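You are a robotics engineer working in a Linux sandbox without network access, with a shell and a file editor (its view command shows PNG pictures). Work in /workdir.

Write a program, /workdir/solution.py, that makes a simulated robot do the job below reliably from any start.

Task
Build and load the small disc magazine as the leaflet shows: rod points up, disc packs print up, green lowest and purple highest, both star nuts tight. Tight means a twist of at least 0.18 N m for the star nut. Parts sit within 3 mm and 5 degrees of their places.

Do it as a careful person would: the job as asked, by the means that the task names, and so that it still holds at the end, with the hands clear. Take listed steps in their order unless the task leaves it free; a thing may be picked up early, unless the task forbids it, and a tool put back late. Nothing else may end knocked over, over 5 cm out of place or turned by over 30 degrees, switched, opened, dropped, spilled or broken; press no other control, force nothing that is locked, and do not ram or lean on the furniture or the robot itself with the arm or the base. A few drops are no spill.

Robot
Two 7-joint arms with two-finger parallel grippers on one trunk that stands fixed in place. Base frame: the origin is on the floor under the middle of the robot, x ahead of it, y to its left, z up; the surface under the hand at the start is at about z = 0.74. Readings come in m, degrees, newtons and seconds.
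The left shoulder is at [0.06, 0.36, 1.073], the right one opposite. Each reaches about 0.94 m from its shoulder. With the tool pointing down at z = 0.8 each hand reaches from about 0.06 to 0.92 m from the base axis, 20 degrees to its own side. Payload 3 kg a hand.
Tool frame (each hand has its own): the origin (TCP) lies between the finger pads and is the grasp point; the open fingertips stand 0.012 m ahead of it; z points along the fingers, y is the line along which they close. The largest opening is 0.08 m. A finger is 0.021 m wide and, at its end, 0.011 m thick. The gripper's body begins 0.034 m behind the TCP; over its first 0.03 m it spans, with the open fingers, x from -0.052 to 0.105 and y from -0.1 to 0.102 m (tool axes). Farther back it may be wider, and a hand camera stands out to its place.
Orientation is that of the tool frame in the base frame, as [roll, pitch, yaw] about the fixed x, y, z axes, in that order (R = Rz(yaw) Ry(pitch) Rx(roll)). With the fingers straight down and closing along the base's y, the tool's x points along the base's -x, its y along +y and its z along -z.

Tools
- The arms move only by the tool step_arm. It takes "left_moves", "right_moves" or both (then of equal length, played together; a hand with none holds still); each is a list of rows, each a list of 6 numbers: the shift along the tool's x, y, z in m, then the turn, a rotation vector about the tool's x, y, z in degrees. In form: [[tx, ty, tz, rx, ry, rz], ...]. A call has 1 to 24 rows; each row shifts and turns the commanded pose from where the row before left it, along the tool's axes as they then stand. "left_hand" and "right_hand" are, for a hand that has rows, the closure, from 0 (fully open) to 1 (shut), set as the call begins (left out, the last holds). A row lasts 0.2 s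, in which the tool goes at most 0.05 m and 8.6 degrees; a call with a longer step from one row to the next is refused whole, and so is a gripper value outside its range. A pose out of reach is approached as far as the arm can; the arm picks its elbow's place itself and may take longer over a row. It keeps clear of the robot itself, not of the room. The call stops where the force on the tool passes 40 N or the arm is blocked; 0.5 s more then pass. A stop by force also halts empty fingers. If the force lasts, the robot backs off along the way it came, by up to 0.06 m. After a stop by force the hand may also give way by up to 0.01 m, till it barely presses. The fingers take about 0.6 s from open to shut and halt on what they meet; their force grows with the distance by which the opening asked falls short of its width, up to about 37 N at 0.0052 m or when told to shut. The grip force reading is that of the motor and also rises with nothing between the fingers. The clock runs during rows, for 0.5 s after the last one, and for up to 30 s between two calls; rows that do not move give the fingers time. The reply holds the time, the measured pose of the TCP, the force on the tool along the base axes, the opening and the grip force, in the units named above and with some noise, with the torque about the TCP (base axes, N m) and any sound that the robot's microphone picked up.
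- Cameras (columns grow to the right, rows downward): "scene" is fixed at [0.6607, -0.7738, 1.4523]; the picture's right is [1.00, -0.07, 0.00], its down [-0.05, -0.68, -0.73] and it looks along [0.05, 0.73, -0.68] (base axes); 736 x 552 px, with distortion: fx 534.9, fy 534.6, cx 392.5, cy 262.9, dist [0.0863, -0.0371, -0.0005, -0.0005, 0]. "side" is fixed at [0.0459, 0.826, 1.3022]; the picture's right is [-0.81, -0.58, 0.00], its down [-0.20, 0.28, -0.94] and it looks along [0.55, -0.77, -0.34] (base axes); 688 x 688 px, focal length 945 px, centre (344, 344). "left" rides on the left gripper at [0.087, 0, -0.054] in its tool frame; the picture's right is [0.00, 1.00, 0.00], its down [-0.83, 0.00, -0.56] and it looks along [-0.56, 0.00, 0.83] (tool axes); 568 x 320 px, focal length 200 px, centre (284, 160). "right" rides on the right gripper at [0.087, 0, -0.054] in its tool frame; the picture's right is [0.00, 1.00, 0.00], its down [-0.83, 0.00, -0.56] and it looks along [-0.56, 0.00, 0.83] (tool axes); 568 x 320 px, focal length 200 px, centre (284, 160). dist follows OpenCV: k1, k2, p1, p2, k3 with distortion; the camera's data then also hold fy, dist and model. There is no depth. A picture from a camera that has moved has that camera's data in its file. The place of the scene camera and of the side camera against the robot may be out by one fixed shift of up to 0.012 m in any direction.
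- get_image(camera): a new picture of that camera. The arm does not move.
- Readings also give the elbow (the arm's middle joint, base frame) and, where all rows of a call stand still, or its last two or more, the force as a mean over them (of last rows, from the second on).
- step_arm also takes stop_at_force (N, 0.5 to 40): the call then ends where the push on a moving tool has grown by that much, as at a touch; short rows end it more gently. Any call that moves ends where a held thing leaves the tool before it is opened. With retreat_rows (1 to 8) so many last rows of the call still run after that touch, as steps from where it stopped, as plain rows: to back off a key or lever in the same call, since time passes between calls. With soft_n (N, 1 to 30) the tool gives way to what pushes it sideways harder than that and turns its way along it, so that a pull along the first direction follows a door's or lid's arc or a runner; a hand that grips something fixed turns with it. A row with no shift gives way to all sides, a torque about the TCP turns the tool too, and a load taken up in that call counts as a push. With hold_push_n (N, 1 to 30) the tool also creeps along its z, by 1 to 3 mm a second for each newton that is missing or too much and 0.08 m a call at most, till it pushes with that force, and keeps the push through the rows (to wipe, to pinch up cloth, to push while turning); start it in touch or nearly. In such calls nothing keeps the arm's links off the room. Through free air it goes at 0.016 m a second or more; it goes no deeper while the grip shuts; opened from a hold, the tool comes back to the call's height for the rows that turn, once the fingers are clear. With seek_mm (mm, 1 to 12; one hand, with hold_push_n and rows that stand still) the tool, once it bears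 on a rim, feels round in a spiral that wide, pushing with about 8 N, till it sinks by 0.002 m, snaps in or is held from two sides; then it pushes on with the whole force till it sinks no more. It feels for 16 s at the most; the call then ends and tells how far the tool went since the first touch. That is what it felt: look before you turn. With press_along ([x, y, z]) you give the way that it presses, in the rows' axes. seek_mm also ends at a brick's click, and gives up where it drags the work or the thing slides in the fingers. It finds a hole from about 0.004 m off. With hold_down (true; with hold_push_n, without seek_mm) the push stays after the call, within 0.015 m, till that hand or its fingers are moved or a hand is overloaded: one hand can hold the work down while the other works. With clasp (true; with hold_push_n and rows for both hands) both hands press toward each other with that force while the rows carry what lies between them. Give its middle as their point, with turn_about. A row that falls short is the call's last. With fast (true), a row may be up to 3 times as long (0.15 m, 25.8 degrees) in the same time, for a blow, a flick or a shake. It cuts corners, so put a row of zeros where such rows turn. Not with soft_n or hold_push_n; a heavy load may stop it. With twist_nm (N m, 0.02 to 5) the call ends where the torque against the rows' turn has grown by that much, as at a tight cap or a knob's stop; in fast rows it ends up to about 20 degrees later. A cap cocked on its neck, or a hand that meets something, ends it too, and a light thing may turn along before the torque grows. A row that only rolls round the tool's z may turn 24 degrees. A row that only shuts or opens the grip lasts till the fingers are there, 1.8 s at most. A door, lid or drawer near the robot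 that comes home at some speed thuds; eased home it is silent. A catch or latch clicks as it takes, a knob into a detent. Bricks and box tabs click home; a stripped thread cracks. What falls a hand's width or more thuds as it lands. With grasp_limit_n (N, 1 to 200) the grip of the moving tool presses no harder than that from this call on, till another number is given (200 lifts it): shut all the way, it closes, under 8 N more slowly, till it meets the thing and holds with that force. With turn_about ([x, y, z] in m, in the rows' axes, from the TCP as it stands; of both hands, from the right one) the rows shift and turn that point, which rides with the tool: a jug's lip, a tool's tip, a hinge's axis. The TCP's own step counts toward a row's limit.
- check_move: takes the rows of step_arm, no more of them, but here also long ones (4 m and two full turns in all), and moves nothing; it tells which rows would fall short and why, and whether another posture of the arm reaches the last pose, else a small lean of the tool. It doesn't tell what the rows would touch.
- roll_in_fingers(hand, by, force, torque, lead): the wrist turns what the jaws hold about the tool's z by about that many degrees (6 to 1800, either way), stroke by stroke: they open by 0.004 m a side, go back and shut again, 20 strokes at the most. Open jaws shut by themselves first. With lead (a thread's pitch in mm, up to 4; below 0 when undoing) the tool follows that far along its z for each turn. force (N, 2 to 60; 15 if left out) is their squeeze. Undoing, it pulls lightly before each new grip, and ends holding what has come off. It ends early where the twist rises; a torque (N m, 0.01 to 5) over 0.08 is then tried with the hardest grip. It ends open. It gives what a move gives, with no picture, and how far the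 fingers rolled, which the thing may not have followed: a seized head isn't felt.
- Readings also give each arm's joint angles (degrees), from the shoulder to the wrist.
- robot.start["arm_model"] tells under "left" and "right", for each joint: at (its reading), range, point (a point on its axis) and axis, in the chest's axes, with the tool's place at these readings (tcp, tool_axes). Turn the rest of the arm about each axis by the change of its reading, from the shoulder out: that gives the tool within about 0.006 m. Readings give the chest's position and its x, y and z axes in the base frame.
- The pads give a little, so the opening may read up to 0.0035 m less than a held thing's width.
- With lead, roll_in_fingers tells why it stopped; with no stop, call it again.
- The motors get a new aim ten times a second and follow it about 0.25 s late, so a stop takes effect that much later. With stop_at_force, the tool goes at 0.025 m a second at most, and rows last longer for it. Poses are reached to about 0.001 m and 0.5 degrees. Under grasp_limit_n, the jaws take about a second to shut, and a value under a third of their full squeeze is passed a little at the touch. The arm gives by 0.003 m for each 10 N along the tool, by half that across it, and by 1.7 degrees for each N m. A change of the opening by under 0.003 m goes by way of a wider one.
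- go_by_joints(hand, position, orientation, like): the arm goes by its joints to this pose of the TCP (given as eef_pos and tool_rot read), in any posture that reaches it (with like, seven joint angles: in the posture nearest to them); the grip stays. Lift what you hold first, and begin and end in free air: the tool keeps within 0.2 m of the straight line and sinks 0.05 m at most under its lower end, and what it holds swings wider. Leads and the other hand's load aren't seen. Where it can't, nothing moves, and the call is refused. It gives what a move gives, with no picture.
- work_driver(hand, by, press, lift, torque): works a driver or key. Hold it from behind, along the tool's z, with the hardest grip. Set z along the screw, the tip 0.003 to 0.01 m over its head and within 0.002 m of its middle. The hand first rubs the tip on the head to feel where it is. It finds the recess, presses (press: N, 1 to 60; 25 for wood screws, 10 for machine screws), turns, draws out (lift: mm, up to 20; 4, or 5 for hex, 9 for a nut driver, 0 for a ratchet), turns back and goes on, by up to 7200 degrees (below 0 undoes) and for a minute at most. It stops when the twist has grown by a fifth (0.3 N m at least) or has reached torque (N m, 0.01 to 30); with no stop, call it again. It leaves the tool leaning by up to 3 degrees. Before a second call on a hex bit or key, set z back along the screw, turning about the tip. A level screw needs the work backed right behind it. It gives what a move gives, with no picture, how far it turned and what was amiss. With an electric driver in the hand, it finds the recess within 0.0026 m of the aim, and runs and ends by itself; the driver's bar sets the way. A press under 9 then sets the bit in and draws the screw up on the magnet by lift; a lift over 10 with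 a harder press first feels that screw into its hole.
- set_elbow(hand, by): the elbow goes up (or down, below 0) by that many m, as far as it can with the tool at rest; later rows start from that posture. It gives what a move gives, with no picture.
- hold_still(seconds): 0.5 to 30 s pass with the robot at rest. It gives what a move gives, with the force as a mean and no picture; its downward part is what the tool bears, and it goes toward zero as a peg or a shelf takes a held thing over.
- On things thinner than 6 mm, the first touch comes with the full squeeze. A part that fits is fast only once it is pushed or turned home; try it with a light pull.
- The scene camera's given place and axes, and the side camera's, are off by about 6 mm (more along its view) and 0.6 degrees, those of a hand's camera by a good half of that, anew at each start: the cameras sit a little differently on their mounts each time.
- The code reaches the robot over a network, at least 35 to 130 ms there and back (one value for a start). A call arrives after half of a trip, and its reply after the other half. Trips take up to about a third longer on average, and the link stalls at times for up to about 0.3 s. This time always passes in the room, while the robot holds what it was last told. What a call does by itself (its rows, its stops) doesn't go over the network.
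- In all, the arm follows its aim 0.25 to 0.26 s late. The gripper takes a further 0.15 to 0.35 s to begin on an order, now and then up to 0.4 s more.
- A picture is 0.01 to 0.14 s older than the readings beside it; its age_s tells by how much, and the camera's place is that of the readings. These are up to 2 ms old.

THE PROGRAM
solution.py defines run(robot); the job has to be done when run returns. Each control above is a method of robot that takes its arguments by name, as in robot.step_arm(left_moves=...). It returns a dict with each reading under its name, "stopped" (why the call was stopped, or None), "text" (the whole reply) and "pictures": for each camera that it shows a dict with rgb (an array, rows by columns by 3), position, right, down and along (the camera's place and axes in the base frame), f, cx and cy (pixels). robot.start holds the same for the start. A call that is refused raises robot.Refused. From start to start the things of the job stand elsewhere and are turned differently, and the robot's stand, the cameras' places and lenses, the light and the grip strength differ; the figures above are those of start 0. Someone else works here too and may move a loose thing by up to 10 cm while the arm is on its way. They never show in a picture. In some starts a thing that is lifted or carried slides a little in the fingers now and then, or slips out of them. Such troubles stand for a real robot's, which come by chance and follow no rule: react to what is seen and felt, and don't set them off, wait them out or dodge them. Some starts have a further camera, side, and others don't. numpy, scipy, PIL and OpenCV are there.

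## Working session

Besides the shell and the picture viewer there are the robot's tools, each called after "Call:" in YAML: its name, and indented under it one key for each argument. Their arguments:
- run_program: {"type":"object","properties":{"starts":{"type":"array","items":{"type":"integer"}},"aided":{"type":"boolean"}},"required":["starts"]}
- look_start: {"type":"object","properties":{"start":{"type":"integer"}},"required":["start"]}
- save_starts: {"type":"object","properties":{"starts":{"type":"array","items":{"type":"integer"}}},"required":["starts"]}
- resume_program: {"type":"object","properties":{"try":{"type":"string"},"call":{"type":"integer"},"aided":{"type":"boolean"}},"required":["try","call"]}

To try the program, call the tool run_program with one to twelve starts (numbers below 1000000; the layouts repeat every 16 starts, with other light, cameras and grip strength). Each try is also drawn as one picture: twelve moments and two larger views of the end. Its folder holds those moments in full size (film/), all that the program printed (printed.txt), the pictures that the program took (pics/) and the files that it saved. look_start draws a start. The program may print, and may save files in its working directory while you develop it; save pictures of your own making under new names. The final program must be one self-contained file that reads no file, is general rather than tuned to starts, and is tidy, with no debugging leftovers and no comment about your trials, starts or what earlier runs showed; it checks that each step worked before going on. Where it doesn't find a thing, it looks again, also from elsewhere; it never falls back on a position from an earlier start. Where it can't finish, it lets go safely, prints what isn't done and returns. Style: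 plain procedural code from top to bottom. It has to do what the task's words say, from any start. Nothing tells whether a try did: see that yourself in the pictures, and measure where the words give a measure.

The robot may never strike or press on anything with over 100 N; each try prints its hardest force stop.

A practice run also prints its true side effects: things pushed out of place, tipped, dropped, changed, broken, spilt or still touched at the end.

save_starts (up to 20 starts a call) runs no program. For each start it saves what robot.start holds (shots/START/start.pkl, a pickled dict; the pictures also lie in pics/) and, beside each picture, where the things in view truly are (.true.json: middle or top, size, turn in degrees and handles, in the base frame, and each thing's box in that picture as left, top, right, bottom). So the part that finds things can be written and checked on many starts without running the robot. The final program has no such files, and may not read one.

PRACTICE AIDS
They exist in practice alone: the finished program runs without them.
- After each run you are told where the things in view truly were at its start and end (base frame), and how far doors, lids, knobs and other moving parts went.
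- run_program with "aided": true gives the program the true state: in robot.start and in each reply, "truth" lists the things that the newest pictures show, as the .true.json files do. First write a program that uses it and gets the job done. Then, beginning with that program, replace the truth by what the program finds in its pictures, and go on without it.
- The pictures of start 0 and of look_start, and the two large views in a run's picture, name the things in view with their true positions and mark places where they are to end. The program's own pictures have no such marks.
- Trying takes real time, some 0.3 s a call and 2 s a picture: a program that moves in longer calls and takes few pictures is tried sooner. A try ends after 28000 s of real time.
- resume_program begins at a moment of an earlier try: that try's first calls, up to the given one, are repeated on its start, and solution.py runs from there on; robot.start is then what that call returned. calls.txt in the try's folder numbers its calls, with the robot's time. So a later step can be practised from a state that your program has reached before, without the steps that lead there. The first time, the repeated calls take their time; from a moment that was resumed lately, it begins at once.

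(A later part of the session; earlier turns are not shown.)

```bash
cd /workdir; cat p4.py
```

```text
# ---------------------------------------------------------------- knowing where things are

def covers(name, frame, point):
    x, y, _ = carried(inv(frame), [point])[0]
    return outside(x, y, *SHAPES[kind_of(name)][0][2:5]) < 0.006


def block_hole(rod):
    return state["things"]["block"] @ upright(BLOCK_HOLES[rod], 0, 0.008)


def note(name, frame):
    """Records where a thing is; the rods that still stand in the block go with it."""
    state["things"][name] = frame
    if name == "block":
        for rod in state["in block"]:
            state["things"][rod] = block_hole(rod)


def best_find(name, views):
    """Where the views show an upright part that is not one of the other known things, or None."""
    kind, finds = kind_of(name), []
    for view in views:
        for score, frame in candidates(kind, view)[:4]:
            frame, support = fit(name, frame, view, 1.0)
            taken = any(covers(other, place, frame[:3, 3]) for other, place in state["things"].items() if other not in BLOCK_HOLES)
            if support > 0.5 and score + support > SEARCH[kind][3] + 0.85 and not taken:
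                finds.append((score + support - norm(frame[:2, 3] - view["position"][:2]) / 2, frame))
    return max(finds, key=lambda find: find[0])[1] if finds else None


def survey(x=0.64, pitch=2):
    stops = (("left", 0.40), ("left", 0.12), ("right", -0.44), ("right", -0.16))
    return [look_from(hand, upright(x, y, 1.03) @ turn("y", pitch) @ DOWN) for hand, y in stops]


def views_around(hand, place):
    """Close views of a place from all sides."""
    views = []
    for yaw, pitch, z in ((60, 0, 0.92), (0, -20, 0.93), (-15, 0, 0.91), (-90, 0, 0.91), (-170, 20, 0.92), (-90, 0, 0.98)):
        tool = upright(*place[:2], z, bearing(hand, place) + HANDS[hand] * yaw) @ turn("y", pitch) @ DOWN
        views.append(look_from(hand, shifted(tool, (*-tool[:2, 2] * (z - TABLE - 0.03) - (0.1 * (z > 0.95), 0), 0))))
    return views


def calibrate(hand, base, views):
    """Looks at the base from all sides, and so finds the mount of the hand's camera and the base as that arm sees it."""
    views = [view for view in views if view["hand"] == hand] + views_around(hand, base[:3, 3])
    state["mounts"][hand] = np.zeros(7)
    for reach in (1.5, 0.5, 0.5, 0.2, 0.2):
        fits = [(*fit("base", base, view, reach), view) for view in views]
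        least = min(0.5, np.median([support for _, support, _ in fits]))
        sights = [matches("base", frame, view, 2) for frame, support, view in fits if support >= least]
        base = adjust(base, sights, level_freedom("base", base), [hand])
    print("DBG base", hand, base[:3, 3].round(4), round(heading(base), 2), round(support_of("base", base, views), 2), (state["mounts"][hand] * 1000).round(1))
    if support_of("base", base, views) < 0.6:
        raise Mishap("The %s hand's pictures of the base do not agree." % hand)
    state["bases"][hand] = state["things"]["base"] = base


def map_table(views):
    """Notes where bare wood is seen, where it ends at the foot of the leaflet, and how far each place is inside its borders."""
    maps = [colour_maps(view, 0.0) for view in views]
    wood = np.max([cv2.morphologyEx(masks["wood"], cv2.MORPH_OPEN, np.ones((5, 5), np.uint8)) for masks in maps], axis=0)
    seen = np.max([sum(masks.values()) for masks in maps], axis=0)
    state["bare"] = cv2.distanceTransform(np.uint8(wood), cv2.DIST_L2, 5) * CELL
    blocked = cv2.morphologyEx(seen - wood, cv2.MORPH_OPEN, np.ones((25, 11), np.uint8)) > 0
    edge = np.where(blocked & (MAP_X > (MAP_X * wood).max(0)) & (wood.mean(0) > 0.25), MAP_X, MAP_X.max()).min(0)
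    state["far edge"] = cv2.erode(edge[None], np.ones((1, 21), np.uint8))[0]
    border = max(cv2.findContours(np.uint8(wood), cv2.RETR_EXTERNAL, cv2.CHAIN_APPROX_SIMPLE)[0], key=cv2.contourArea)
    inside = cv2.fillPoly(np.zeros(wood.shape, np.uint8), [cv2.convexHull(border)], 1) * (MAP_X < state["far edge"])
    state["inside"] = cv2.distanceTransform(inside, cv2.DIST_L2, 5) * CELL


def find(names, views):
    """Finds upright parts in the views; for those that are not found there, it looks again from elsewhere."""
    for other_look in ((0.64, 2), (0.74, -12), (0.58, 14), None):
        for name in names:
            frame = None if name in state["things"] else best_find(name, views)
            if frame is not None:
                note(name, frame)
        missing = [name for name in names if name not in state["things"]]
        if not missing:
            return
        views = survey(*other_look) if other_look else []
    raise Stuck("Not found: %s." % ", ".join(missing))


def find_everything():
    state.update(things={}, mounts={})
    views = survey()
    find(["base"], views)
    for hand in HANDS:
        calibrate(hand, state["things"]["base"], views)
    for view in views:
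        view["maps"].clear()
    map_table(views)
    find(LOOSE, views)
    return True


def give_up_place(name):
    state["in block"].discard(name)
    state["missing"][name] = state["things"].pop(name)
    raise Mishap("The %s is not seen where it should be." % name)


def measure(name, view):
    """Checks in a view that a loose part is about where it was thought to be, and notes the exact place of an upright one."""
    thing = "block" if name in state["in block"] else name
    frame, support = fit(thing, state["things"][thing], view)
    print("DBG measure", name, ((frame - state["things"][thing])[:2, 3] * 1000).round(1), round(support, 2))
    if support < (0.72 if thing == "block" else 0.45):
        give_up_place(thing)
    if is_upright(frame):
        note(thing, frame)
    elif norm((frame - state["things"][thing])[:3, 3]) > 0.006:
        give_up_place(thing)
    if thing != name and matches(name, state["things"][name], view, 3)[-1] < 0.3:
        give_up_place(name)


# ---------------------------------------------------------------- finding a part that may lie in any way

def middle_of(kind):
    """The frame at the middle of a part's main prism, in the part's frame."""
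    return upright(0, 0, np.mean(SHAPES[kind][0][5:7]))


def turned_over(kind, frame):
    return frame @ middle_of(kind) @ turn("y", 180) @ inv(middle_of(kind))


def without_known(view):
    """The view with the outlines of the known things blanked out."""
    for name, frame in state["things"].items():
        rows = outline([(*prism[:-1], ANY) for prism in SHAPES[kind_of(name)]], carried(inv(frame), [lens(view)[0]])[0])
        for ends in carried(frame, rows[:, None, :3] + rows[:, None, 6:9] * [[-0.002], [0.002]]):
            paint(view["clear"], view, ends, 1)
    return view


def clues(kind, view, blur):
    """For each pixel: the edge through it, as cosine and sine of twice its direction, and how well its colour suits the part."""
    if (kind, blur) not in view["maps"]:
        x, y = (cv2.Sobel(view["rgb"], -1, k, 1 - k, scale=12.5 / np.exp(view["wood"].mean())) for k in (1, 0))
        edges = np.dstack([np.sum(x * x - y * y, -1), np.sum(2 * x * y, -1)]) / (np.sum(x * x + y * y, -1, keepdims=True) + 25)
        masks = colour_masks(view, view["rgb"])
        own = masks["grey"] | masks["black"] if kind == "rod" else masks[SEARCH[kind][0]]
        image = np.dstack([edges * np.sqrt(1 + blur ** 2 / 2), 1.5 * own - 0.5 - 0.5 * masks["wood"]]) * view["clear"][..., None]
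        view["maps"][kind, blur] = cv2.GaussianBlur(np.float32(image), (0, 0), blur)
    return view["maps"][kind, blur]


def intrusion(kind, middles):
    """How deep a part with its middle at each of these frames would be in the table, past its border or in another thing."""
    core = carried(middles, [(0, 0, z) for z in (np.linspace(-0.048, 0.048, 7) if kind == "rod" else [0])])
    if kind == "rod":
        core[..., 2] = np.where(np.abs(middles[:, 2:3, 2]) > 0.9, np.maximum(core[..., 2], middles[:, 2:3, 3] - 0.015), core[..., 2])
    thinnest = min(SHAPES[kind][0][2], np.ptp(SHAPES[kind][0][5:7]) / 2)
    gaps = gaps_of(as_balls(core.reshape(-1, 3), thinnest), obstacles()).reshape(len(core), -1).min(1)
    lowest = carried(middles, skin(kind)[::3] - middle_of(kind)[:3, 3])[..., 2].min(1)
    inside = map_coordinates(state["inside"], ((middles[:, :2, 3] - (MAP_X[0, 0], MAP_Y[0, 0])) / CELL).T, order=1)
    return np.maximum(-np.min([gaps, lowest - TABLE, inside - 0.018], axis=0) - 0.0025, 0)


def likeness(kind, middles, views, blur, colour=0.5):
    """How well the views show the part's main prism with its middle at each of these frames."""
    rows = outline([(*SHAPES[kind][0][:-1], ANY)], np.array([0.1, 0.1 * (kind == "ring"), 0.3]))
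    rows = rows[np.linspace(0, len(rows) - 1, 36).astype(int)]
    points = rows[:, :3] - middle_of(kind)[:3, 3]
    scores = 0
    for view in views:
        eye = np.einsum("ni,nij->nj", lens(view)[0] - middles[:, :3, 3], middles[:, :3, :3])
        if is_round(kind):
            facing = middles @ turn("z", np.degrees(np.arctan2(eye[:, 1], eye[:, 0])))
            eye[:, :2] = 1
        else:
            facing = middles.copy()
        facing[:, :3, :3] *= np.sign(eye)[:, None]
        pixels = project(view, carried(facing, points))
        across = unit(project(view, carried(facing, points + 0.001 * rows[:, 6:9])) - pixels)[..., ::-1] * (-1, 1)
        across *= np.sign(np.sum(across * (pixels - pixels.mean(1, keepdims=True)), -1, keepdims=True))
        inner, edge, outer = (sample(clues(kind, view, blur), pixels + step * across) for step in (-2.5, 0, 2.5))
        x, y = np.moveaxis(across, -1, 0)
        scores += np.mean(edge[..., 0] * (x * x - y * y) + edge[..., 1] * 2 * x * y
                          + colour * (inner[..., 2] - 0.5 * np.maximum(outer[..., 2], 0)), 1)
    return scores / len(views) - 100 * intrusion(kind, middles)


def along_edges(points, views):
    """Frames at the points, with their z along the line that agrees best with the edges there in all views."""
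    planes = 0.02 * np.diag(UP)
    for view in views:
        eye, axes, _ = lens(view)
        cos, sin, _ = sample(clues("rod", view, 3), project(view, points.reshape(200, -1, 3))).reshape(-1, 3).T
        angle = np.arctan2(sin, cos) / 2
        normals = unit(np.cross(points - eye, np.c_[-np.sin(angle), np.cos(angle)] @ axes[:, :2].T))
        planes = planes + np.hypot(cos, sin)[:, None, None] * normals[:, :, None] * normals[:, None]
    lines = np.linalg.eigh(planes)[1][..., 0]
    return shifted(rotated(180 * unit(lines + UP)), points)


def likely_frames(kind, views, low, high):
    """The likeliest frames of a part in a box: random ones where the colour suits, each bettered by trial."""
    random = np.random.default_rng(0)
    points = random.uniform(low, high, (600, 500, 3))
    suits = sum(sample(clues(kind, view, 1.5), project(view, points))[..., 2] for view in views).ravel()
    points = points.reshape(-1, 3)[suits > max(0.5 * suits.max(), 0)]
    points = np.vstack([chunk[distances(chunk, obstacles()).min(0) > 0.002] for chunk in np.array_split(points, 20)])
    if not len(points):
        return []
    points = random.choice(points, 40000)
    turns = rotated(Rotation.from_quat(random.normal(size=(len(points), 4))).as_rotvec(degrees=True))
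    middles = along_edges(points, views) if kind == "rod" else shifted(turns, points) @ upright(0, 0.04 * (kind == "ring"))
    scores = np.concatenate([likeness(kind, chunk, views, 3) for chunk in np.array_split(middles, 20)])
    size = norm(skin(kind) - middle_of(kind)[:3, 3], axis=1).max()
    for count, rounds, blur in ((1500, 12, 3), (300, 30, 1.5), (80, 50, 0.7)):
        middles = middles[np.argsort(-scores)[:count]]
        scores = likeness(kind, middles, views, blur)
        for _ in range(rounds):
            twists = random.normal(size=(count, 6)) * random.uniform(0, 0.0015 * blur, (count, 1)) / np.repeat([1, size], 3)
            trials = displaced(middles, twists)
            better = likeness(kind, trials, views, blur)
            middles, scores = np.where((better > scores)[:, None, None], trials, middles), np.maximum(better, scores)
    found = []
    for middle in middles[np.argsort(-scores)]:
        if all(norm((middle - other)[:3, 3]) > 0.008 or abs(middle[:3, 2] @ other[:3, 2]) < 0.96 for other in found):
            found.append(middle)
    return [middle @ inv(middle_of(kind)) for middle in found[:4]]


def standing_rod(views, place):
    """The likeliest frame near a place of a rod that stands on the table. It mirrors the wood there, so only its edges tell."""
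    spots = np.mgrid[-0.07:0.07:0.002, -0.07:0.07:0.002, :1].reshape(3, -1).T + (*place[:2], TABLE)
    frames = shifted(np.eye(4), spots[distances(spots, obstacles()).min(0) > 0.004])
    return frames[likeness("rod", frames @ middle_of("rod"), views, 1.5, 0).argmax()]


def print_shown(frame, view):
    """Above zero if the face of a pack that a view shows is as the frame has it: printed on top, blank below."""
    toward = unit(lens(view)[0] - frame[:3, 3]) @ frame[:3, 2]
    x, y = np.mgrid[-0.013:0.013:14j, -0.013:0.013:14j]
    pixels = project(view, carried(frame, np.dstack([x, y, np.full_like(x, 0.015 * (toward > 0))])))
    return toward * np.mean(sample(view["clear"], pixels) * (colour_masks(view, sample(view["rgb"], pixels))["grey"] - 0.05))


def refined(name, frame, views, freedom):
    """The frame fitted to the edges in the views, with the right end up."""
    kind = kind_of(name)
    frame = fit_all(name, frame, views, freedom)
    ends = [frame, turned_over(kind, frame)]
    if kind in PACKS:
        return max(ends, key=lambda end: sum(print_shown(end, view) for view in views))
    if kind in ("plate", "ring") or (kind == "rod" and abs(frame[2, 2]) > 0.9):
        return max(ends, key=lambda end: end[2, 2])
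    slides = np.arange(-0.03, 0.0301, 0.002) if kind == "rod" else np.arange(-0.003, 0.0031, 0.001)
    ends = [max((end @ upright(0, 0, slide) for slide in slides), key=lambda end: support_of(name, end, views)) for end in ends]
    return max((fit_all(name, end, views, freedom) for end in ends), key=lambda end: support_of(name, end, views))


def at_rest(kind, frame, ground=TABLE):
    """The frame tipped onto the nearest side and set on the ground at that height."""
    tilt = np.degrees(np.arccos(np.clip(frame[2, 2], -1, 1)))
    tip = np.radians(90 * round(tilt / 90) - tilt) * unit(np.cross(UP, frame[:3, 2]))
    frame = displaced(frame @ middle_of(kind), np.r_[0, 0, 0, tip]) @ inv(middle_of(kind))
    return shifted(frame, (ground - carried(frame, skin(kind))[:, 2].min()) * UP)


def ground_under(kind, frame):
    """The height of the highest thing under a part."""
    prisms = obstacles()
    side, above = offsets(carried(frame, skin(kind)), prisms)
    return (prisms[((side < -0.002) & (above > 0)).any(1), -1] - 0.0007).max(initial=TABLE)


def likeliest(name, hand, views, place):
    """The frame near a place that the views support best, and that support. Seats and level rests are preferred."""
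    kind, views = kind_of(name), [without_known(view) for view in views]
    homes = list(seats(kind, hand).values()) + ([block_hole(name)] if kind == "rod" else [])
    finds = [(support_of(name, home, views) + 0.1, home) for home in homes]
    roughs = likely_frames(kind, views, (*place[:2] - 0.11, TABLE), (*place[:2] + 0.11, TABLE + 0.14))
    for rough in roughs + ([standing_rod(views, place)] if kind == "rod" else []):
        free = refined(name, rough, views, FREE)
        ground = ground_under(kind, free)
        level = at_rest(kind, free, ground)
        level = at_rest(kind, refined(name, level, views, level_freedom(name, level)), ground)
        finds += [(support_of(name, frame, views) + bonus - 50 * intrusion(kind, frame[None] @ middle_of(kind))[0], frame)
                  for frame, bonus in ((free, 0), (level, 0.05))]
    print("DBG supports", name, np.round([find[0] for find in finds], 2))
    return max(finds, key=lambda find: find[0])


def hints(name, views):
    """Places where single views from afar show something like the part, likeliest first."""
    kind, places = kind_of(name), []
    finds = [(support_of(name, fit_all(name, frame, [view], FREE), [view]), (frame @ middle_of(kind))[:3, 3]) for view in map(without_known, views)
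             for frame in likely_frames(kind, [view], (0.5, view["position"][1] - 0.33, TABLE), (1.05, view["position"][1] + 0.33, TABLE + 0.02))]
    print("DBG hints", [(round(float(support), 2), place.round(2)[:2].tolist()) for support, place in sorted(finds, key=lambda find: -find[0])[:8]])
    for _, place in sorted(finds, key=lambda find: -find[0]):
        if all(norm(place - other) > 0.07 for other in places):
            places.append(place)
    return places


def search(name):
    """Finds a part that has slipped or has been moved: near its last place, else anywhere on the table."""
    kind, last = kind_of(name), state["missing"][name]
    if name == "block":
        find([name], survey())
        return state["things"][name] @ turn("z", 180 * (state["things"][name][:2, 0] @ last[:2, 0] < 0))
    places, surveyed = [(last @ middle_of(kind))[:3, 3]], False
    for _ in range(8):
        place = places.pop(0)
        hand = max(HANDS, key=lambda hand: spare_reach(hand, upright(*place) @ DOWN))
        support, frame = likeliest(name, hand, views_around(hand, place), place)
        middle = (frame @ middle_of(kind))[:3, 3]
        print("DBG search", name, place.round(3), round(support, 2), middle.round(4), frame[:3, 2].round(3))
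        if support > 0.6 and norm((middle - place)[:2]) < 0.04:
            return frame
        if support > 0.45 and norm((middle - place)[:2]) >= 0.04:
            places.insert(0, middle)
        if not places and not surveyed:
            places = hints(name, survey())[:3] + [state["things"][thing][:3, 3] for thing in ("base", "block")]
            surveyed = True
        if not places:
            break
    raise Stuck("The %s is not found." % name)
```

```bash
cd /workdir; cat p5.py
```

```text
# ---------------------------------------------------------------- choosing how to hold and place a part

# Width across the fingers and height of the fingertips over the foot of an upright part that is to be fitted.
FITTING_GRIP = {"cylinder": (0.008, 0.0385), "plate": (0.05, 0.005), "rod": (0.01, 0.078), "ring": (0.058, 0.0025),
                "nut": (0.03, 0.0075), **{colour: (0.05, 0.006) for colour in PACKS}}

# For any other grip: the width, and the points along and up the part that the pads may be aimed at.
HOLDS = {"cylinder": (0.026, [(0, 0.018), (0, 0.027), (0, 0.009)]), "plate": (0.05, [(0, 0.0067)]), "nut": (0.03, [(0, 0.012)]),
         "rod": (0.01, [(0, up) for up in (0.05, 0.035, 0.07, 0.089, 0.018)]),
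         "ring": (0.058, [(along, 0.0045) for along in (0, 0.02, -0.02, 0.04, -0.04)]),
         **{colour: (0.05, [(0, 0.0075)]) for colour in PACKS}}

# Heights of a part's foot over the table: when it is seated, the most from which it may be left to sink into its seat,
# the most at which it has passed every rim, and the height at which it first meets one.
SEATING = {"cylinder": (0.008, 0.012, 0.022, 0.0275), "plate": (0.045, 0.048, 0.054, 0.057), "rod": (0.008, 0.011, 0.02, 0.0275),
           "green": (0.059, 0.064, 0.069, 0.114), "red": (0.074, 0.076, 0.084, 0.114), "purple": (0.089, 0.09, 0.099, 0.114),
           "ring": (0.105, 0.105, 0.111, 0.122), "nut": (0.115, 0.121, 0.132, 0.122)}
TALL = ("cylinder", "rod")
MOST_LEAN = 52
BACKS = (0, 0.003, 0.0055, 0.007, 0.009, 0.011, 0.014)
HANDOVER = (0.64, 0, 1.0)


def seats(kind, hand="left"):
    """The frames, as that arm sees them, of the seats on the base at which a part of that kind is still missing."""
    places = {"rod": ROD_HOLES, "nut": POSTS}.get(kind, [(0, 0)])
    return {place: state["bases"][hand] @ upright(*place, SEATING[kind][0])
            for place in places if (kind, place) not in state["fitted"].values()}


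def turns_of(kind, frame, step=5):
    """All the frames in which a part lies the same way."""
    return frame @ turn("z", np.arange(0, 360, step if is_round(kind) else 180))


def seat_goals(kind):
    return turns_of(kind, at_height(next(iter(seats(kind).values())), TABLE + SEATING[kind][1]))


def grip_frame(along, up, pitch):
    """A tool frame in a part's frame; the fingers close along the part's x."""
    return upright(0, along, up, 90) @ turn("y", pitch) @ DOWN


def fitting_grips(kind, rolls=(0,)):
    """Ways to hold an upright part from above, plainest first, as (awkwardness, lean, tool frame in the part's, width)."""
    width, tips = FITTING_GRIP[kind]
    ways = []
    for pitch, roll in itertools.product([0] if kind == "nut" else range(-45, 46, 5), rolls):
        height = tips + 0.012 * np.cos(np.radians(pitch)) + 0.0105 * np.sin(np.radians(abs(pitch))) + 0.0002 * abs(roll)
        ways.append((abs(roll) / 20, abs(pitch), grip_frame(0, height, pitch) @ turn("x", roll), width))
    return sorted(ways, key=lambda way: way[0] + way[1] / 40)


def any_grips(kind, frame):
    """Ways to hold a part as it lies, plainest first, in the same form. The pads must reach well onto its sides."""
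    width, aims = HOLDS[kind]
    tilt = np.degrees(np.arccos(np.clip(frame[2, 2], -1, 1)))
    points, ways = skin(kind), []
    pitches = [pitch for pitch in range(-175, 181, 5) if abs(abs(pitch) - tilt) < MOST_LEAN and (pitch % 10 == 0 or pitch % 45 == 0)]
    for pitch, (along, up), shift, roll in itertools.product(pitches, aims, (0, -0.006, 0.006), (0, -4, 4, -8, 8) if tilt < 1 else (0,)):
        sides = [(side * width / 2, along, z) for side in (-1, 1) for z in np.linspace(*SHAPES[kind][0][5:7], 40)]
        grips = grip_frame(along, up, pitch) @ turn("x", roll) @ shifted(np.eye(4), [(shift, 0, -0.001 - back) for back in BACKS])
        x, _, z = np.moveaxis(carried(inv(grips), sides), -1, 0)
        bites = -outside(x, z, 0.0105, 0.012, 0).reshape(-1, 2, 40).min(2).max(1)
        for grip, bite, nearest in zip(grips, bites, carried(inv(grips), points)[..., 2].min(1)):
            if bite > 0.0025 and nearest > -0.03:
                awkward = 200 * max(0.008 - bite, 0) + 30 * abs(shift) + 12 * norm(np.subtract((along, up), aims[0])) + abs(roll) / 10
                ways.append((awkward, abs(abs(pitch) - tilt), grip, width))
    return sorted(ways, key=lambda way: way[0] + way[1] / 40)


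def easiest(hand, tools, opening, prisms, least_room):
    """Of these tool frames, the one with most room, reach and wrist travel to spare, as (ease, frame); or None."""
    poses, spare = as_poses(hand, tools), spare_reach(hand, tools)
    wound = np.abs(HANDS[hand] * (poses[:, 5] - bearing(hand, poses)) + 45)
    lean = norm(poses[:, 3:5], axis=1)
    tips = carried(tools, np.vstack(finger_corners(opening)))[..., 2].min(1)
    usable = np.flatnonzero((spare > 0) & (wound < 145) & (lean < MOST_LEAN) & (tips > TABLE + 0.0007))
    if not len(usable):
        return None
    few = arm_balls(hand, tools[usable], opening, np.r_[0:2 * len(FINGER):9, -len(BODY):0:23, -9:0])
    most_room = np.zeros(len(tools))
    most_room[usable] = gaps_of(few.reshape(-1, 4), prisms).reshape(len(few), -1).min(1)
    comfort = np.minimum(spare, 0.025) / 0.04 - 0.4 * (wound / 145) ** 3 - lean / 80 - np.abs(tools[:, 2, 1])
    for failed in state["failed"]:
        comfort -= norm(tools[:, :3, :3] - failed[:3, :3], axis=(1, 2)) + 20 * norm((tools - failed)[:, :3, 3], axis=1) < 0.7
    most_ease, best = comfort + np.minimum(most_room / 0.008, 1), None
    for index in sorted(np.flatnonzero(most_room > least_room), key=lambda index: -most_ease[index]):
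        if best and best[0] >= most_ease[index]:
            break
        free = room(hand, tools[index], opening, prisms)
        ease = comfort[index] + min(free / 0.008, 1)
        if free > least_room and (best is None or ease > best[0]):
            best = ease, tools[index]
    return best


def easiest_take(name, hand, grip, width, prisms):
    tools = turns_of(kind_of(name), state["things"][name]) @ grip
    tools = tools[np.abs(tools[:, 2, 1]) < 0.42]
    return len(tools) and easiest(hand, tools, width + 2 * GAP, prisms, 0.002)


def squared(frame):
    """A part's frame in the tool's once the pads have centred it and turned it square."""
    axis = unit(frame[:3, 2] * (1, 0, 1))
    across = np.array([0, np.copysign(1, frame[1, 0]), 0])
    return np.vstack([np.c_[across, np.cross(axis, across), axis, frame[:3, 3] * (1, 0, 1)], (0, 0, 0, 1)])


def plan_move(name, goals, grips):
    """The easiest way for one hand to take a part from where it is to one of the goal frames, or None."""
    prisms, best = obstacles([name]), None
    for awkward, lean, grip, width in grips:
        if best and best["ease"] > 3.25 - awkward - lean / 40:
            break
        puts = goals @ inv(squared(inv(grip)))
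        for hand in HANDS if puts[:, 2, 2].min() < -np.cos(np.radians(MOST_LEAN)) else ():
            take = easiest_take(name, hand, grip, width, prisms)
            put = take and easiest(hand, puts, width + 2 * GAP, prisms, 0.001)
            if put and (best is None or take[0] + put[0] - awkward > best["ease"]):
                best = {"ease": take[0] + put[0] - awkward, "name": name, "hand": hand, "opening": width + 2 * GAP,
                        "take": take[1], "put": put[1]}
    return best


def meeting(hand, grip, width, next_grip, next_width):
    """Tool frames at which a hand can pass a part to the other one, their fingers closing crosswise; or None."""
    side, lean = HANDS[hand], np.degrees(np.arccos(np.clip(-grip[2, 2], -1, 1))) / 2
    for twist in (-90 * side, 90 * side):
        giver = upright(*HANDOVER) @ turn("x", -side * lean) @ turn("z", twist) @ DOWN
        for taker in giver @ inv(grip) @ turn("z", np.array([-90, 90])) @ next_grip:
            if side * taker[1, 2] > 0.3 and taker[2, 2] < 0.3 and taker[0, 0] < -0.7:
                ours, theirs = arm_balls(hand, giver, width + 2 * GAP), arm_balls(OTHER[hand], taker, next_width + 2 * GAP)
                if np.min(norm(ours[:, None, :3] - theirs[:, :3], axis=-1) - ours[:, 3:] - theirs[:, 3]) > 0.004:
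                    return giver, taker
    return None


def plan_handover(name, goals):
    """A way for one hand to take a part that has toppled, and for the other to take it over and set it upright; or None."""
    kind, prisms, frame = kind_of(name), obstacles([name]), state["things"][name]
    ends = {hand: [(grip, width, put[1]) for _, _, grip, width in fitting_grips(kind)[:9]
                   for put in [easiest(hand, goals @ grip, width + 2 * GAP, prisms, 0.001)] if put][:3] for hand in HANDS}
    for _, _, grip, width in any_grips(kind, frame) if is_round(kind) else ():
        for hand in HANDS:
            take = ends[OTHER[hand]] and easiest_take(name, hand, grip, width, prisms)
            for next_grip, next_width, put in ends[OTHER[hand]] if take else ():
                tools = meeting(hand, grip, width, next_grip, next_width)
                if tools:
                    return {"ease": take[0], "name": name, "hand": hand, "opening": width + 2 * GAP, "take": take[1], "put": put,
                            "handover": (*tools, next_grip, next_width)}
    return None


def plan_fit(name):
    """A plan that brings a part to its seat, or None. Of parts that have toppled, only a rod is fitted as it is taken."""
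    kind, frame = kind_of(name), state["things"][name]
    if is_upright(frame):
        return plan_move(name, seat_goals(kind), fitting_grips(kind))
    if kind != "rod":
        return None
    if frame[2, 2] > 0.8:
        return plan_move(name, seat_goals(kind), any_grips(kind, frame))
    return plan_handover(name, seat_goals(kind)) or plan_move(name, seat_goals(kind), any_grips(kind, frame))


def plan_with(changes, planner, name):
    """The plan that there would be with some things in other places, or gone."""
    things = state["things"]
    state["things"] = {key: frame for key, frame in {**things, **changes}.items() if frame is not None}
    plan = planner(name)
    state["things"] = things
    return plan


def staging_spots(name, keep_free=()):
    """Free places on the table, handiest first, away from those of the given balls that are near the table."""
    prisms = np.array([*obstacles([name])] + [(x, y, 1, 0, *[radius] * 3, TABLE) for x, y, z, radius in keep_free if z - radius < 0.79])
    size = norm(skin(kind_of(name)) - middle_of(kind_of(name))[:3, 3], axis=1).max()
    x, y, bare = np.stack([MAP_X, MAP_Y, state["bare"]])[:, ::5, ::5].reshape(3, -1)
    spots = np.c_[x, y, np.full_like(x, TABLE)][bare > min(size, 0.04) + 0.02]
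    spots = spots[distances(spots, prisms).min(0) > size + 0.02]
    spots, chosen = spots[np.argsort(-handiness(spots, prisms))], []
    while len(spots) and len(chosen) < 8:
        chosen.append(spots[0])
        spots = spots[norm(spots - spots[0], axis=1) > 0.07]
    return chosen


def lying_goals(name, frame):
    """Frames in which a part rests on the free places of the table with the same side up as in that frame."""
    kind = kind_of(name)
    level = at_rest(kind, frame)
    level = shifted(level, -(level @ middle_of(kind))[:3, 3] * (1, 1, 0))
    return np.array([upright(*spot[:2], 0, yaw) @ level for spot in staging_spots(name) for yaw in range(0, 360, 20)]).reshape(-1, 4, 4)


def plan_shift(name, keep_free=()):
    """A plan that sets a part upright on a place of the table from which it can be fitted, or None."""
    kind, frame, goals = kind_of(name), state["things"][name], []
    for spot in staging_spots(name, keep_free) if kind != "rod" or is_upright(frame) else ():
        for yaw in [0] if is_round(kind) else range(0, 180, 30):
            plan = plan_with({name: upright(*spot, yaw)}, plan_fit, name)
            if plan and plan["ease"] > 1.2:
                goals += list(turns_of(kind, upright(*spot, yaw), 20))
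    if not goals:
        return None
    goals = np.array(goals)
    if frame[2, 2] < 0.9:
        return plan_move(name, goals, any_grips(kind, frame)) or plan_handover(name, goals)
    from_above = fitting_grips(kind, range(-18, 19, 6) if kind in TALL else (0,))
    return plan_move(name, goals, sorted(from_above + any_grips(kind, frame), key=lambda way: way[0] + way[1] / 40))


def plan_lift_out(name):
    """A plan that lays a toppled part down again where there is more room, or None."""
    frame = state["things"][name]
    goals = lying_goals(name, frame)
    if is_upright(frame) or not len(goals):
        return None
    spun = np.concatenate([turns_of(kind_of(name), goal, 180) for goal in goals])
    return plan_move(name, spun, any_grips(kind_of(name), frame))


def plan_clearing(name):
    """A plan that shifts a loose part that is in the way of taking or moving this one, or None."""
    loose = [other for other in state["things"] if other not in (name, "base", "block", *state["fitted"])]
    plans = (plan_with(dict.fromkeys(loose), planner, name) for planner in (plan_fit, plan_shift, plan_lift_out, plan_drag))
    plan = next(filter(None, plans), None)
    if plan is None:
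        return None
    stroke = np.linspace(0, plan.get("pull", 0 * UP), 8)
    balls = np.vstack(arm_balls(plan["hand"], shifted(plan["take"], stroke), plan["opening"]))
    if "pull" in plan:
        balls = np.vstack([balls, as_balls(np.vstack(carried(shifted(state["things"][name], stroke), skin(kind_of(name)))), 0.03)])
    rooms = {other: gaps_of(balls, obstacles(set(state["things"]) - {other})).min() for other in loose}
    plans = (plan_shift(other, balls[::3]) for other in sorted(rooms, key=rooms.get) if rooms[other] < 0.004)
    return next(filter(None, plans), None)


def fingertip_places(aim, opening, finger):
    """Tool frames that set the tip of one finger, or of both when they are shut, on a point, and no other on the table."""
    leans = [(x, y, 0) for x in range(-49, 50, 7) for y in range(-49, 50, 7)]
    tools = (rotated(leans)[:, None] @ turn("z", np.arange(0, 360, 15)) @ DOWN).reshape(-1, 4, 4)
    corners = carried(tools, finger_corners(opening)[finger] if opening else np.vstack(finger_corners(0)))
    low = np.exp((corners[..., 2:].min(1, keepdims=True) - corners[..., 2:]) / 0.002)
    tools = shifted(tools, aim - np.c_[np.sum(low * corners, 1)[:, :2] / low.sum(1), corners[..., 2].min(1)])
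    return tools[carried(tools, np.vstack(finger_corners(opening)))[..., 2].min(1) > TABLE + 0.0025]


def contacts(kind, frame, pull):
    """Where a fingertip can be set to move a part that way, as (point, free run): on its top, or behind it if it would roll."""
    middle, radius = (frame @ middle_of(kind))[:3, 3], SHAPES[kind][0][2]
    across = np.cross(frame[:3, 2], UP)
    if kind in TALL and norm(across) > 0.5 and abs(unit(pull) @ unit(across)) > 0.3:
        behind = -np.sign(pull @ across) * unit(across) * (radius + 0.016) - 0.4 * radius * UP
        alongs = (0, -0.025, 0.025) if kind == "rod" else (0,)
        return [(middle + along * frame[:3, 2] + behind, 0.01) for along in alongs if abs(unit(pull) @ unit(across)) > 0.8]
    top = carried(frame, skin(kind))[:, 2].max()
    aims = carried(frame, [(0, -0.037, 0), (0, 0.037, 0)]) if kind == "ring" else [middle]
    return [(np.r_[aim[:2], top if is_upright(frame) else min(top, middle[2] + radius)], 0) for aim in aims]


def plan_drag(name):
    """A plan that moves a part over the table with a fingertip, to a handier place; or None. An open hand reaches farther."""
    kind, frame, prisms = kind_of(name), state["things"][name], obstacles([name])
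    points, middle = carried(frame, skin(kind)), (frame @ middle_of(kind))[:3, 3]

    @functools.cache
    def starts(aim, run):
        found = [(start[0] - 3 * opening, start[1], hand, opening)
                 for hand, (opening, finger) in itertools.product(HANDS, ((0, 0), (OPEN, 0), (OPEN, 1)))
                 for start in [easiest(hand, fingertip_places(aim, opening, finger), opening, obstacles() if run else prisms, 0.002)] if start]
        return sorted(found, key=lambda start: -start[0])

    pulls = carried(turn("z", np.arange(0, 360, 15)), [(length, 0, 0) for length in (0.03, 0.06, 0.09, 0.13)]).reshape(-1, 3)
    gains = handiness(middle + pulls, prisms) - handiness(middle[None], prisms) - norm(pulls, axis=1) / 10
    least = min(distances(points, prisms).min() - 0.0005, 0.003)
    for pull in pulls[np.argsort(-gains)[:np.sum(gains > 0.005)]]:
        clear = distances(np.vstack(points + np.linspace(0, pull, 10)[:, None]), prisms).min() > least
        for aim, run in contacts(kind, frame, pull) if clear else ():
            stroke = pull + run * unit(pull)
            for _, start, hand, opening in starts(tuple(aim), run):
                if all(room(hand, tool, opening, prisms) > 0.002 and spare_reach(hand, tool) > 0 for tool in shifted(start, np.linspace(0, stroke, 10))):
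                    return {"name": name, "hand": hand, "opening": opening, "take": start, "pull": stroke, "on top": not run}
    return None


def plan_remedy(names):
    """A plan that brings one of these parts nearer to being fitted, or None. Dragging would topple a tall part."""
    tall = any(kind_of(name) in TALL and is_upright(state["things"][name]) for name in names)
    planners = (plan_shift, plan_clearing, plan_drag) if tall else (plan_shift, plan_lift_out, plan_drag, plan_clearing)
    return next(filter(None, (planner(name) for planner in planners for name in names)), None)
```

```bash
cd /workdir; cat p6.py; cat rp.py; cat exp5.py
```

```text
# ---------------------------------------------------------------- taking a part and putting it down

def grasp(hand, name, frame, width):
    """Shuts the fingers on a part that is at that frame, and checks by their opening that they hold it."""
    held = squared(inv(tool_of(hand)) @ frame)
    set_jaws(hand, 0)
    print("DBG grip", name, hand, reading(hand, "width"), (held[:3, 3] * 1000).round(1), reading(hand, "contact_force"))
    if abs(reading(hand, "width") - width + 0.0012) > 0.0035:
        set_jaws(hand, width + 2 * GAP)
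        raise Mishap("The fingers did not get hold of the %s." % name)
    state["things"].pop(name, None)
    state["in block"].discard(name)
    state["held"] = {"hand": hand, "name": name, "frame": held, "width": reading(hand, "width"), "opening": width + 2 * GAP}


def take(plan):
    """Measures the part from above and again from close by, and grips it as planned."""
    name, hand, opening = plan["name"], plan["hand"], plan["opening"]
    print("DBG plan", name, hand, round(plan["ease"], 2), as_poses(hand, plan["take"]).round(3), as_poses(hand, plan["put"]).round(3), "handover" in plan, "t", state["reading"]["time"])
    planned = state["things"][name]
    grip = inv(planned) @ plan["take"]
    over = 0.035 * unit(UP - plan["take"][:3, 1] * plan["take"][2, 1])
    measure(name, look_from(hand, at_height(plan["take"], max(TRAVEL_HEIGHT, plan["take"][2, 3] + 0.05))))
    if norm((state["things"][name] - planned)[:2, 3]) > 0.004:
        raise Mishap("The %s lies a little off." % name)
    set_jaws(hand, opening)
    state["failed"].append(plan["take"])
    approach(hand, shifted(state["things"][name] @ grip, over), opening, obstacles([name]), 0)
    measure(name, look(hand))
    tool = state["things"][name] @ grip
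    settle(hand, shifted(tool, over), tolerance=0.0008)
    if feel_to(hand, tool, 5) and norm((tool - tool_of(hand))[:3, 3]) > 0.003:
        raise Mishap("The fingers met something on their way to the %s." % name)
    settle(hand, tool, tolerance=0.0005)
    grasp(hand, name, state["things"][name], opening - 2 * GAP)
    state["failed"].pop()


def hand_over(giver, taker, grip, width):
    """Passes the held part to the other hand."""
    held = state["held"]
    hand, other = held["hand"], OTHER[held["hand"]]
    park(other)
    carry(giver)
    settle(hand, giver, tolerance=0.001)
    part = tool_of(hand) @ held["frame"]
    tool = min(part @ turn("z", np.array([-90, 90])) @ grip, key=lambda tool: norm(tool - taker))
    move(other, tool @ upright(0, 0, -0.07), **{other + "_hand": 1 - (width + 2 * GAP) / OPEN})
    try:
        move(other, tool @ upright(0, 0, -0.04), 0.01)
        settle(other, tool @ upright(0, 0, -0.04), tolerance=0.0008)
        if feel_to(other, tool, 5):
            raise Mishap("The hands did not meet as planned.")
        settle(other, tool, tolerance=0.0005)
        grasp(other, held["name"], part, width)
        set_jaws(hand, held["opening"])
        other = hand
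    finally:
        move(other, tool_of(other) @ upright(0, 0, -0.07), 0.01)
    park(hand)


def fetch(plan):
    take(plan)
    if "handover" in plan:
        hand_over(*plan["handover"])
    carry(plan["put"])


def let_go(frame):
    held, state["held"] = state["held"], None
    note(held["name"], frame)
    set_jaws(held["hand"], held["opening"])
    rise(held["hand"])


def put_down():
    """Lowers the held part till the table bears it, and lets go."""
    held = state["held"]
    hand, kind = held["hand"], kind_of(held["name"])
    drop = carried(tool_of(hand) @ held["frame"], skin(kind))[:, 2].min() - TABLE
    feel_to(hand, shifted(tool_of(hand), -(drop + 0.025) * UP), 3, 0.003)
    let_go(at_rest(kind, tool_of(hand) @ held["frame"]))
    if not is_upright(state["things"][held["name"]]):
        state["missing"][held["name"]] = state["things"].pop(held["name"])


def put_aside():
    """Sets the held part down on a free place of the table, upright if the grip allows."""
    held = state["held"]
    for pitch in (0, 90, -90, 180):
        goals = lying_goals(held["name"], turn("x", pitch))
        put = len(goals) and easiest(held["hand"], goals @ inv(held["frame"]), held["opening"], obstacles(), 0.001)
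        if put:
            carry(put[1])
            return put_down()
    raise Stuck("There is no place to put the %s down." % held["name"])


def drag(plan):
    """Sets a fingertip on a part, or behind it, and moves it over the table."""
    name, hand, tool = plan["name"], plan["hand"], plan["take"]
    print("DBG drag", name, hand, as_poses(hand, tool).round(3), plan["pull"].round(3), plan["opening"], plan["on top"])
    measure(name, look_from(hand, at_height(tool, TRAVEL_HEIGHT)))
    set_jaws(hand, plan["opening"])
    state["failed"].append(tool)
    approach(hand, tool, plan["opening"], obstacles([name]), 0.03)
    settle(hand, shifted(tool, 0.03 * UP), tolerance=0.001)
    if feel_to(hand, shifted(tool, -0.012 * plan["on top"] * UP), 2.5, 0.003) != plan["on top"]:
        give_up_place(name)
    goal = shifted(tool_of(hand), plan["pull"])
    state["missing"][name] = shifted(state["things"].pop(name), plan["pull"])
    if plan["on top"]:
        move(hand, goal, 0.004, hold_push_n=3, press_along=(-goal[2, :3]).tolist())
    else:
        feel_to(hand, goal, 6, 0.003)


def shift(plan):
    if "pull" in plan:
        return drag(plan)
    fetch(plan)
    put_down()
    state["shifted"].add(plan["name"])


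# ---------------------------------------------------------------- fitting the parts

def insert(put, place):
    """Lowers the held part into its seat, feeling round for the way where it bears on a rim.
    A pack has play between the rods, so it is centred just over its seat and not pressed down."""
    held = state["held"]
    hand, kind, frame = held["hand"], kind_of(held["name"]), held["frame"]
    seated, loose, guided, entry = SEATING[kind]
    seat = seats(kind, hand)[place]
    yaw = heading(put @ frame) - heading(seat)
    tool = seat @ turn("z", yaw if is_round(kind) else 180 * round(yaw / 180)) @ inv(frame)
    prisms, lowest = obstacles(), 0.002 if kind in PACKS else -0.02
    while room(hand, shifted(tool, lowest * UP), held["opening"], prisms) < 0.0005 and lowest < loose - seated + 0.001:
        lowest += 0.001
    move(hand, at_height(tool, tool_of(hand)[2, 3]), 0.02)
    across = tool[:3, 1]
    for count in range(16):
        aside = np.sqrt(count) * (np.cross(across, UP) * np.cos(2.4 * count) * (0.0005 + 0.00003 * count) + across * np.sin(2.4 * count) * 0.0004)
        for level in tool[2, 3] + np.array([entry - seated + 0.003, lowest]):
            settle(hand, at_height(shifted(tool, aside), tool_of(hand)[2, 3]), frame[:3, 3])
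            if tool_of(hand)[2, 3] > level and feel_to(hand, at_height(tool_of(hand), level), 5, 0.003):
                break
        print("DBG lower", held["name"], count, (((tool_of(hand) @ frame) - seat)[:3, 3] * 1000).round(1), "lowest", round(lowest * 1000, 1), reading(hand, "contact_force"))
        if (tool_of(hand) @ frame)[2, 3] < TABLE + guided:
            if kind in PACKS:
                settle(hand, at_height(tool, tool_of(hand)[2, 3]), frame[:3, 3])
            return
        move(hand, shifted(tool_of(hand), 0.004 * UP), 0.01)
    state["failed"].append(put)
    raise Mishap("The %s does not go in." % held["name"])


def screw_down(seat):
    """Rolls the held nut down its post till it is tight."""
    held, state["held"] = state["held"], None
    state["missing"][held["name"]] = seat
    for _ in range(6):
        text = call("roll_in_fingers", hand=held["hand"], by=1800, force=15, torque=0.25, lead=1.0)["text"]
        print("DBG roll", [line for line in text.split("\n") if not line.startswith(("left", "right", "chest"))], round((tool_of(held["hand"]) @ held["frame"] - seat)[2, 3] * 1000, 1))
        if "rose to the torque" in text:
            note(held["name"], state["missing"].pop(held["name"]))
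            return rise(held["hand"])
    raise Mishap("The %s does not get tight." % held["name"])


def install(plan):
    """Fits a part as planned, and checks in a picture that it sits in its place. A nut may be on its post already."""
    name, kind = plan["name"], kind_of(plan["name"])
    posts = [place for place, seat in seats(kind).items() if kind == "nut" and norm((state["things"][name] - seat)[:3, 3] * (1, 1, 0.3)) < 0.003]
    place = (posts or list(seats(kind)))[0]
    if posts:
        take(plan)
    else:
        fetch(plan)
        insert(plan["put"], place)
    hand = state["held"]["hand"]
    seat = seats(kind, hand)[place]
    if kind == "nut":
        screw_down(seat)
    else:
        let_go(seat)
    support = matches(name, seat, look(hand), 2)[-1]
    print("DBG seated", name, round(support, 2))
    if support < 0.33:
        give_up_place(name)
    state["fitted"][name] = kind, place


def recover():
    """After a mishap: puts down what is held, lifts the hands and finds the parts that have gone astray."""
    if state["held"]:
        park(OTHER[state["held"]["hand"]])
        put_aside()
    for hand in HANDS:
        rise(hand)
    for name in list(state["missing"]):
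        kind, frame = kind_of(name), search(name)
        del state["missing"][name]
        note(name, frame)
        if kind == "rod" and norm(frame - block_hole(name)) < 0.003:
            state["in block"].add(name)
        for place, seat in seats(kind).items() if kind not in ("block", "nut") else ():
            if is_upright(frame) and norm((frame - seat)[:3, 3]) < 0.003:
                state["fitted"][name] = kind, place


def plan_ahead(last_chance):
    """A plan that shifts a part that the growing magazine would put out of reach, or None."""
    base = state["things"]["base"]
    built = {rod: base @ upright(*hole, SEATING["rod"][0]) for rod, hole in zip(BLOCK_HOLES, ROD_HOLES)}
    for name in (*PACKS, "ring", "nut 1", "nut 2"):
        if name not in state["fitted"] and name not in state["shifted"]:
            later = dict(built, ring=base @ upright(0, 0, SEATING["ring"][0])) if kind_of(name) == "nut" else built
            fitting = plan_with(later, plan_fit, name)
            if fitting is None or fitting["ease"] < 1.2:
                plan = plan_shift(name) or (fitting is None and (last_chance or kind_of(name) != "nut") and plan_drag(name))
                if plan:
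                    return plan
    return None


def do_step(step):
    """Does the next thing that a step of the leaflet needs. True once the step is done."""
    recover()
    if len(state["fitted"]) > step:
        return True
    plan = step in (STEPS.index("rod"), STEPS.index("ring")) and plan_ahead(STEPS[step] == "ring")
    if plan:
        shift(plan)
        return False
    names = [name for name in state["things"] if kind_of(name) == STEPS[step] and name not in state["fitted"]]
    names = [name for name in names if name not in state["in block"] and not stands_on_table(state["things"][name])] or names
    plans = list(filter(None, map(plan_fit, names)))
    if plans:
        install(max(plans, key=lambda plan: plan["ease"]))
        return True
    plan = plan_remedy(names)
    if plan is None:
        raise Stuck("There is no way to take the %s." % STEPS[step])
    shift(plan)
    return False


def persist(action, *arguments):
    """Repeats an action till it is done, beginning again after each mishap."""
    for _ in range(14):
        try:
            if action(*arguments):
                return
        except Mishap as mishap:
            print(mishap)
    raise Stuck("Too many tries went wrong.")


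def clear_hands():
    if state["held"]:
        park(OTHER[state["held"]["hand"]])
        put_aside()
    for hand in HANDS:
        park(hand)
    return True


def run(robot):
    state.clear()
    state.update({"robot": robot, "reading": robot.start, "bases": {}, "fitted": {}, "missing": {}, "held": None,
                  "in block": set(BLOCK_HOLES), "shifted": set(), "failed": []})
    try:
        persist(find_everything)
        for step in range(len(STEPS)):
            persist(do_step, step)
        print("The magazine is built and loaded.")
    except (Stuck, robot.Refused) as problem:
        print(problem, "Not fitted: %s." % ", ".join(STEPS[len(state["fitted"]):]))
    try:
        persist(clear_hands)
    except (Stuck, robot.Refused) as problem:
        print(problem, "The hands could not be cleared.")
"""replay helpers: rebuild views and state from a run folder"""
import prog, pickle, types, glob, numpy as np, cv2, harness
from prog import *
np.set_printoptions(suppress=True,linewidth=200,precision=4)
_L={}
def log(run):
    if run not in _L:
        _L.clear(); _L[run]=harness.load('runs/'+run)
    return _L[run]
def reading_at(run,n):
    L=log(run)
    while 'left_eef_pos' not in L[n][2]: n-=1
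    return L[n][2]
def view_at(run,n):
    L=log(run); c=L[n][1]['camera']; state['reading']=reading_at(run,n)
    return as_view(c,L[n][2]['pictures'][c])
def restore(run,n,tag='views'):
    L=log(run); state.clear(); state.update(pickle.load(open('runs/%s/%s_%d.pkl'%(run,tag,n),'rb')))
    state.update(robot=types.SimpleNamespace(start=L[0][2]),reading=reading_at(run,n));patch()
def patch():
    if 'inside' not in state and 'far edge' in state: state['inside']=cv2.distanceTransform(np.uint8((MAP_X>.53)&(MAP_X<state['far edge'])),cv2.DIST_L2,5)*CELL
def views_before(run,n,k=6):
    L=log(run); idx=[i for i in range(n+1) if L[i][0]=='get_image'][-k:]
    return [view_at(run,i) for i in idx],idx
def truth(run,n):
    return log(run)[n][2].get('truth')
def draw(name,frames,views,out='v/a.png',half=70,scale=3,cols=3,centre=None):
    from sheet import sheet
    ims=[]
    for v in views:
        c=project(v,(frames[0]@middle_of(kind_of(name)))[:3,3] if centre is None else np.array(centre)); x0=int(np.clip(c[0]-half*1.3,0,568-2.6*half-1));y0=int(np.clip(c[1]-half,0,320-2*half))
        im=np.uint8(np.clip(v['raw'] if 'raw' in v else v['rgb'],0,255))[y0:y0+2*half,x0:x0+int(2.6*half)]; im=cv2.resize(im,None,fx=scale,fy=scale,interpolation=cv2.INTER_CUBIC)
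        for F,col in zip(frames,[(255,0,0),(0,255,0),(0,0,255),(255,255,0),(255,0,255),(0,255,255)]):
            rows=seen_outline(name,F,v)
            for p in project(v,carried(F,rows[:,:3])): cv2.circle(im,(int((p[0]-x0+.5)*scale),int((p[1]-y0+.5)*scale)),1,col,-1)
        ims.append(im)
    sheet(ims,out,cols,1)
def case(tag):
    c=pickle.load(open('cases/%s.pkl'%tag,'rb')); state.clear(); state.update(c['state']); state['robot']=types.SimpleNamespace(start=c['start'])
    V=[];patch()
    for cam,rd,p in c['shots']:
        state['reading']=rd; v=as_view(cam,p); v['raw']=p['rgb']; V.append(v)
    return c['name'],c['truth'],V
def crops(views,centre,half=45,scale=3):
    ims=[]
    for v in views:
        c=project(v,np.array(centre)); im=cv2.getRectSubPix(np.uint8(v['raw']),(2*half,2*half),(float(round(c[0])),float(round(c[1]))))
        ims.append(cv2.resize(im,None,fx=scale,fy=scale,interpolation=cv2.INTER_CUBIC))
    return ims
"""every rod is dropped once; rods that cannot be recovered are left as junk"""
import numpy as np,dev
def go(P,robot,mode,p):
    S=P.state;S.clear();S.update({"robot": robot, "reading": robot.start, "bases": {}, "fitted": {}, "missing": {}, "held": None,"in block": set(P.BLOCK_HOLES), "shifted": set(), "failed": [],"tilt":mode['tilt']})
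    P.SHAPES['junk']=P.SHAPES['rod'];shift0=P.plan_shift;P.plan_shift=lambda n,*a:None if 'junk' in n else shift0(n,*a)
    P.plan_ahead=lambda *a:None
    P.persist(P.find_everything)
    for step in range(2):P.persist(P.do_step,step)
    for k in range(4):
        try:P.persist(P.do_step,len(S['fitted']))
        except P.Stuck as e:
            p('LOST',e)
            if S['held']:return
            for n in list(S['missing']):del S['missing'][n]
            for n in [n for n in S['things'] if n.startswith('rod') and n not in S['fitted'] and n not in S['in block']]:S['things']['junk %d'%k]=S['things'].pop(n)
```

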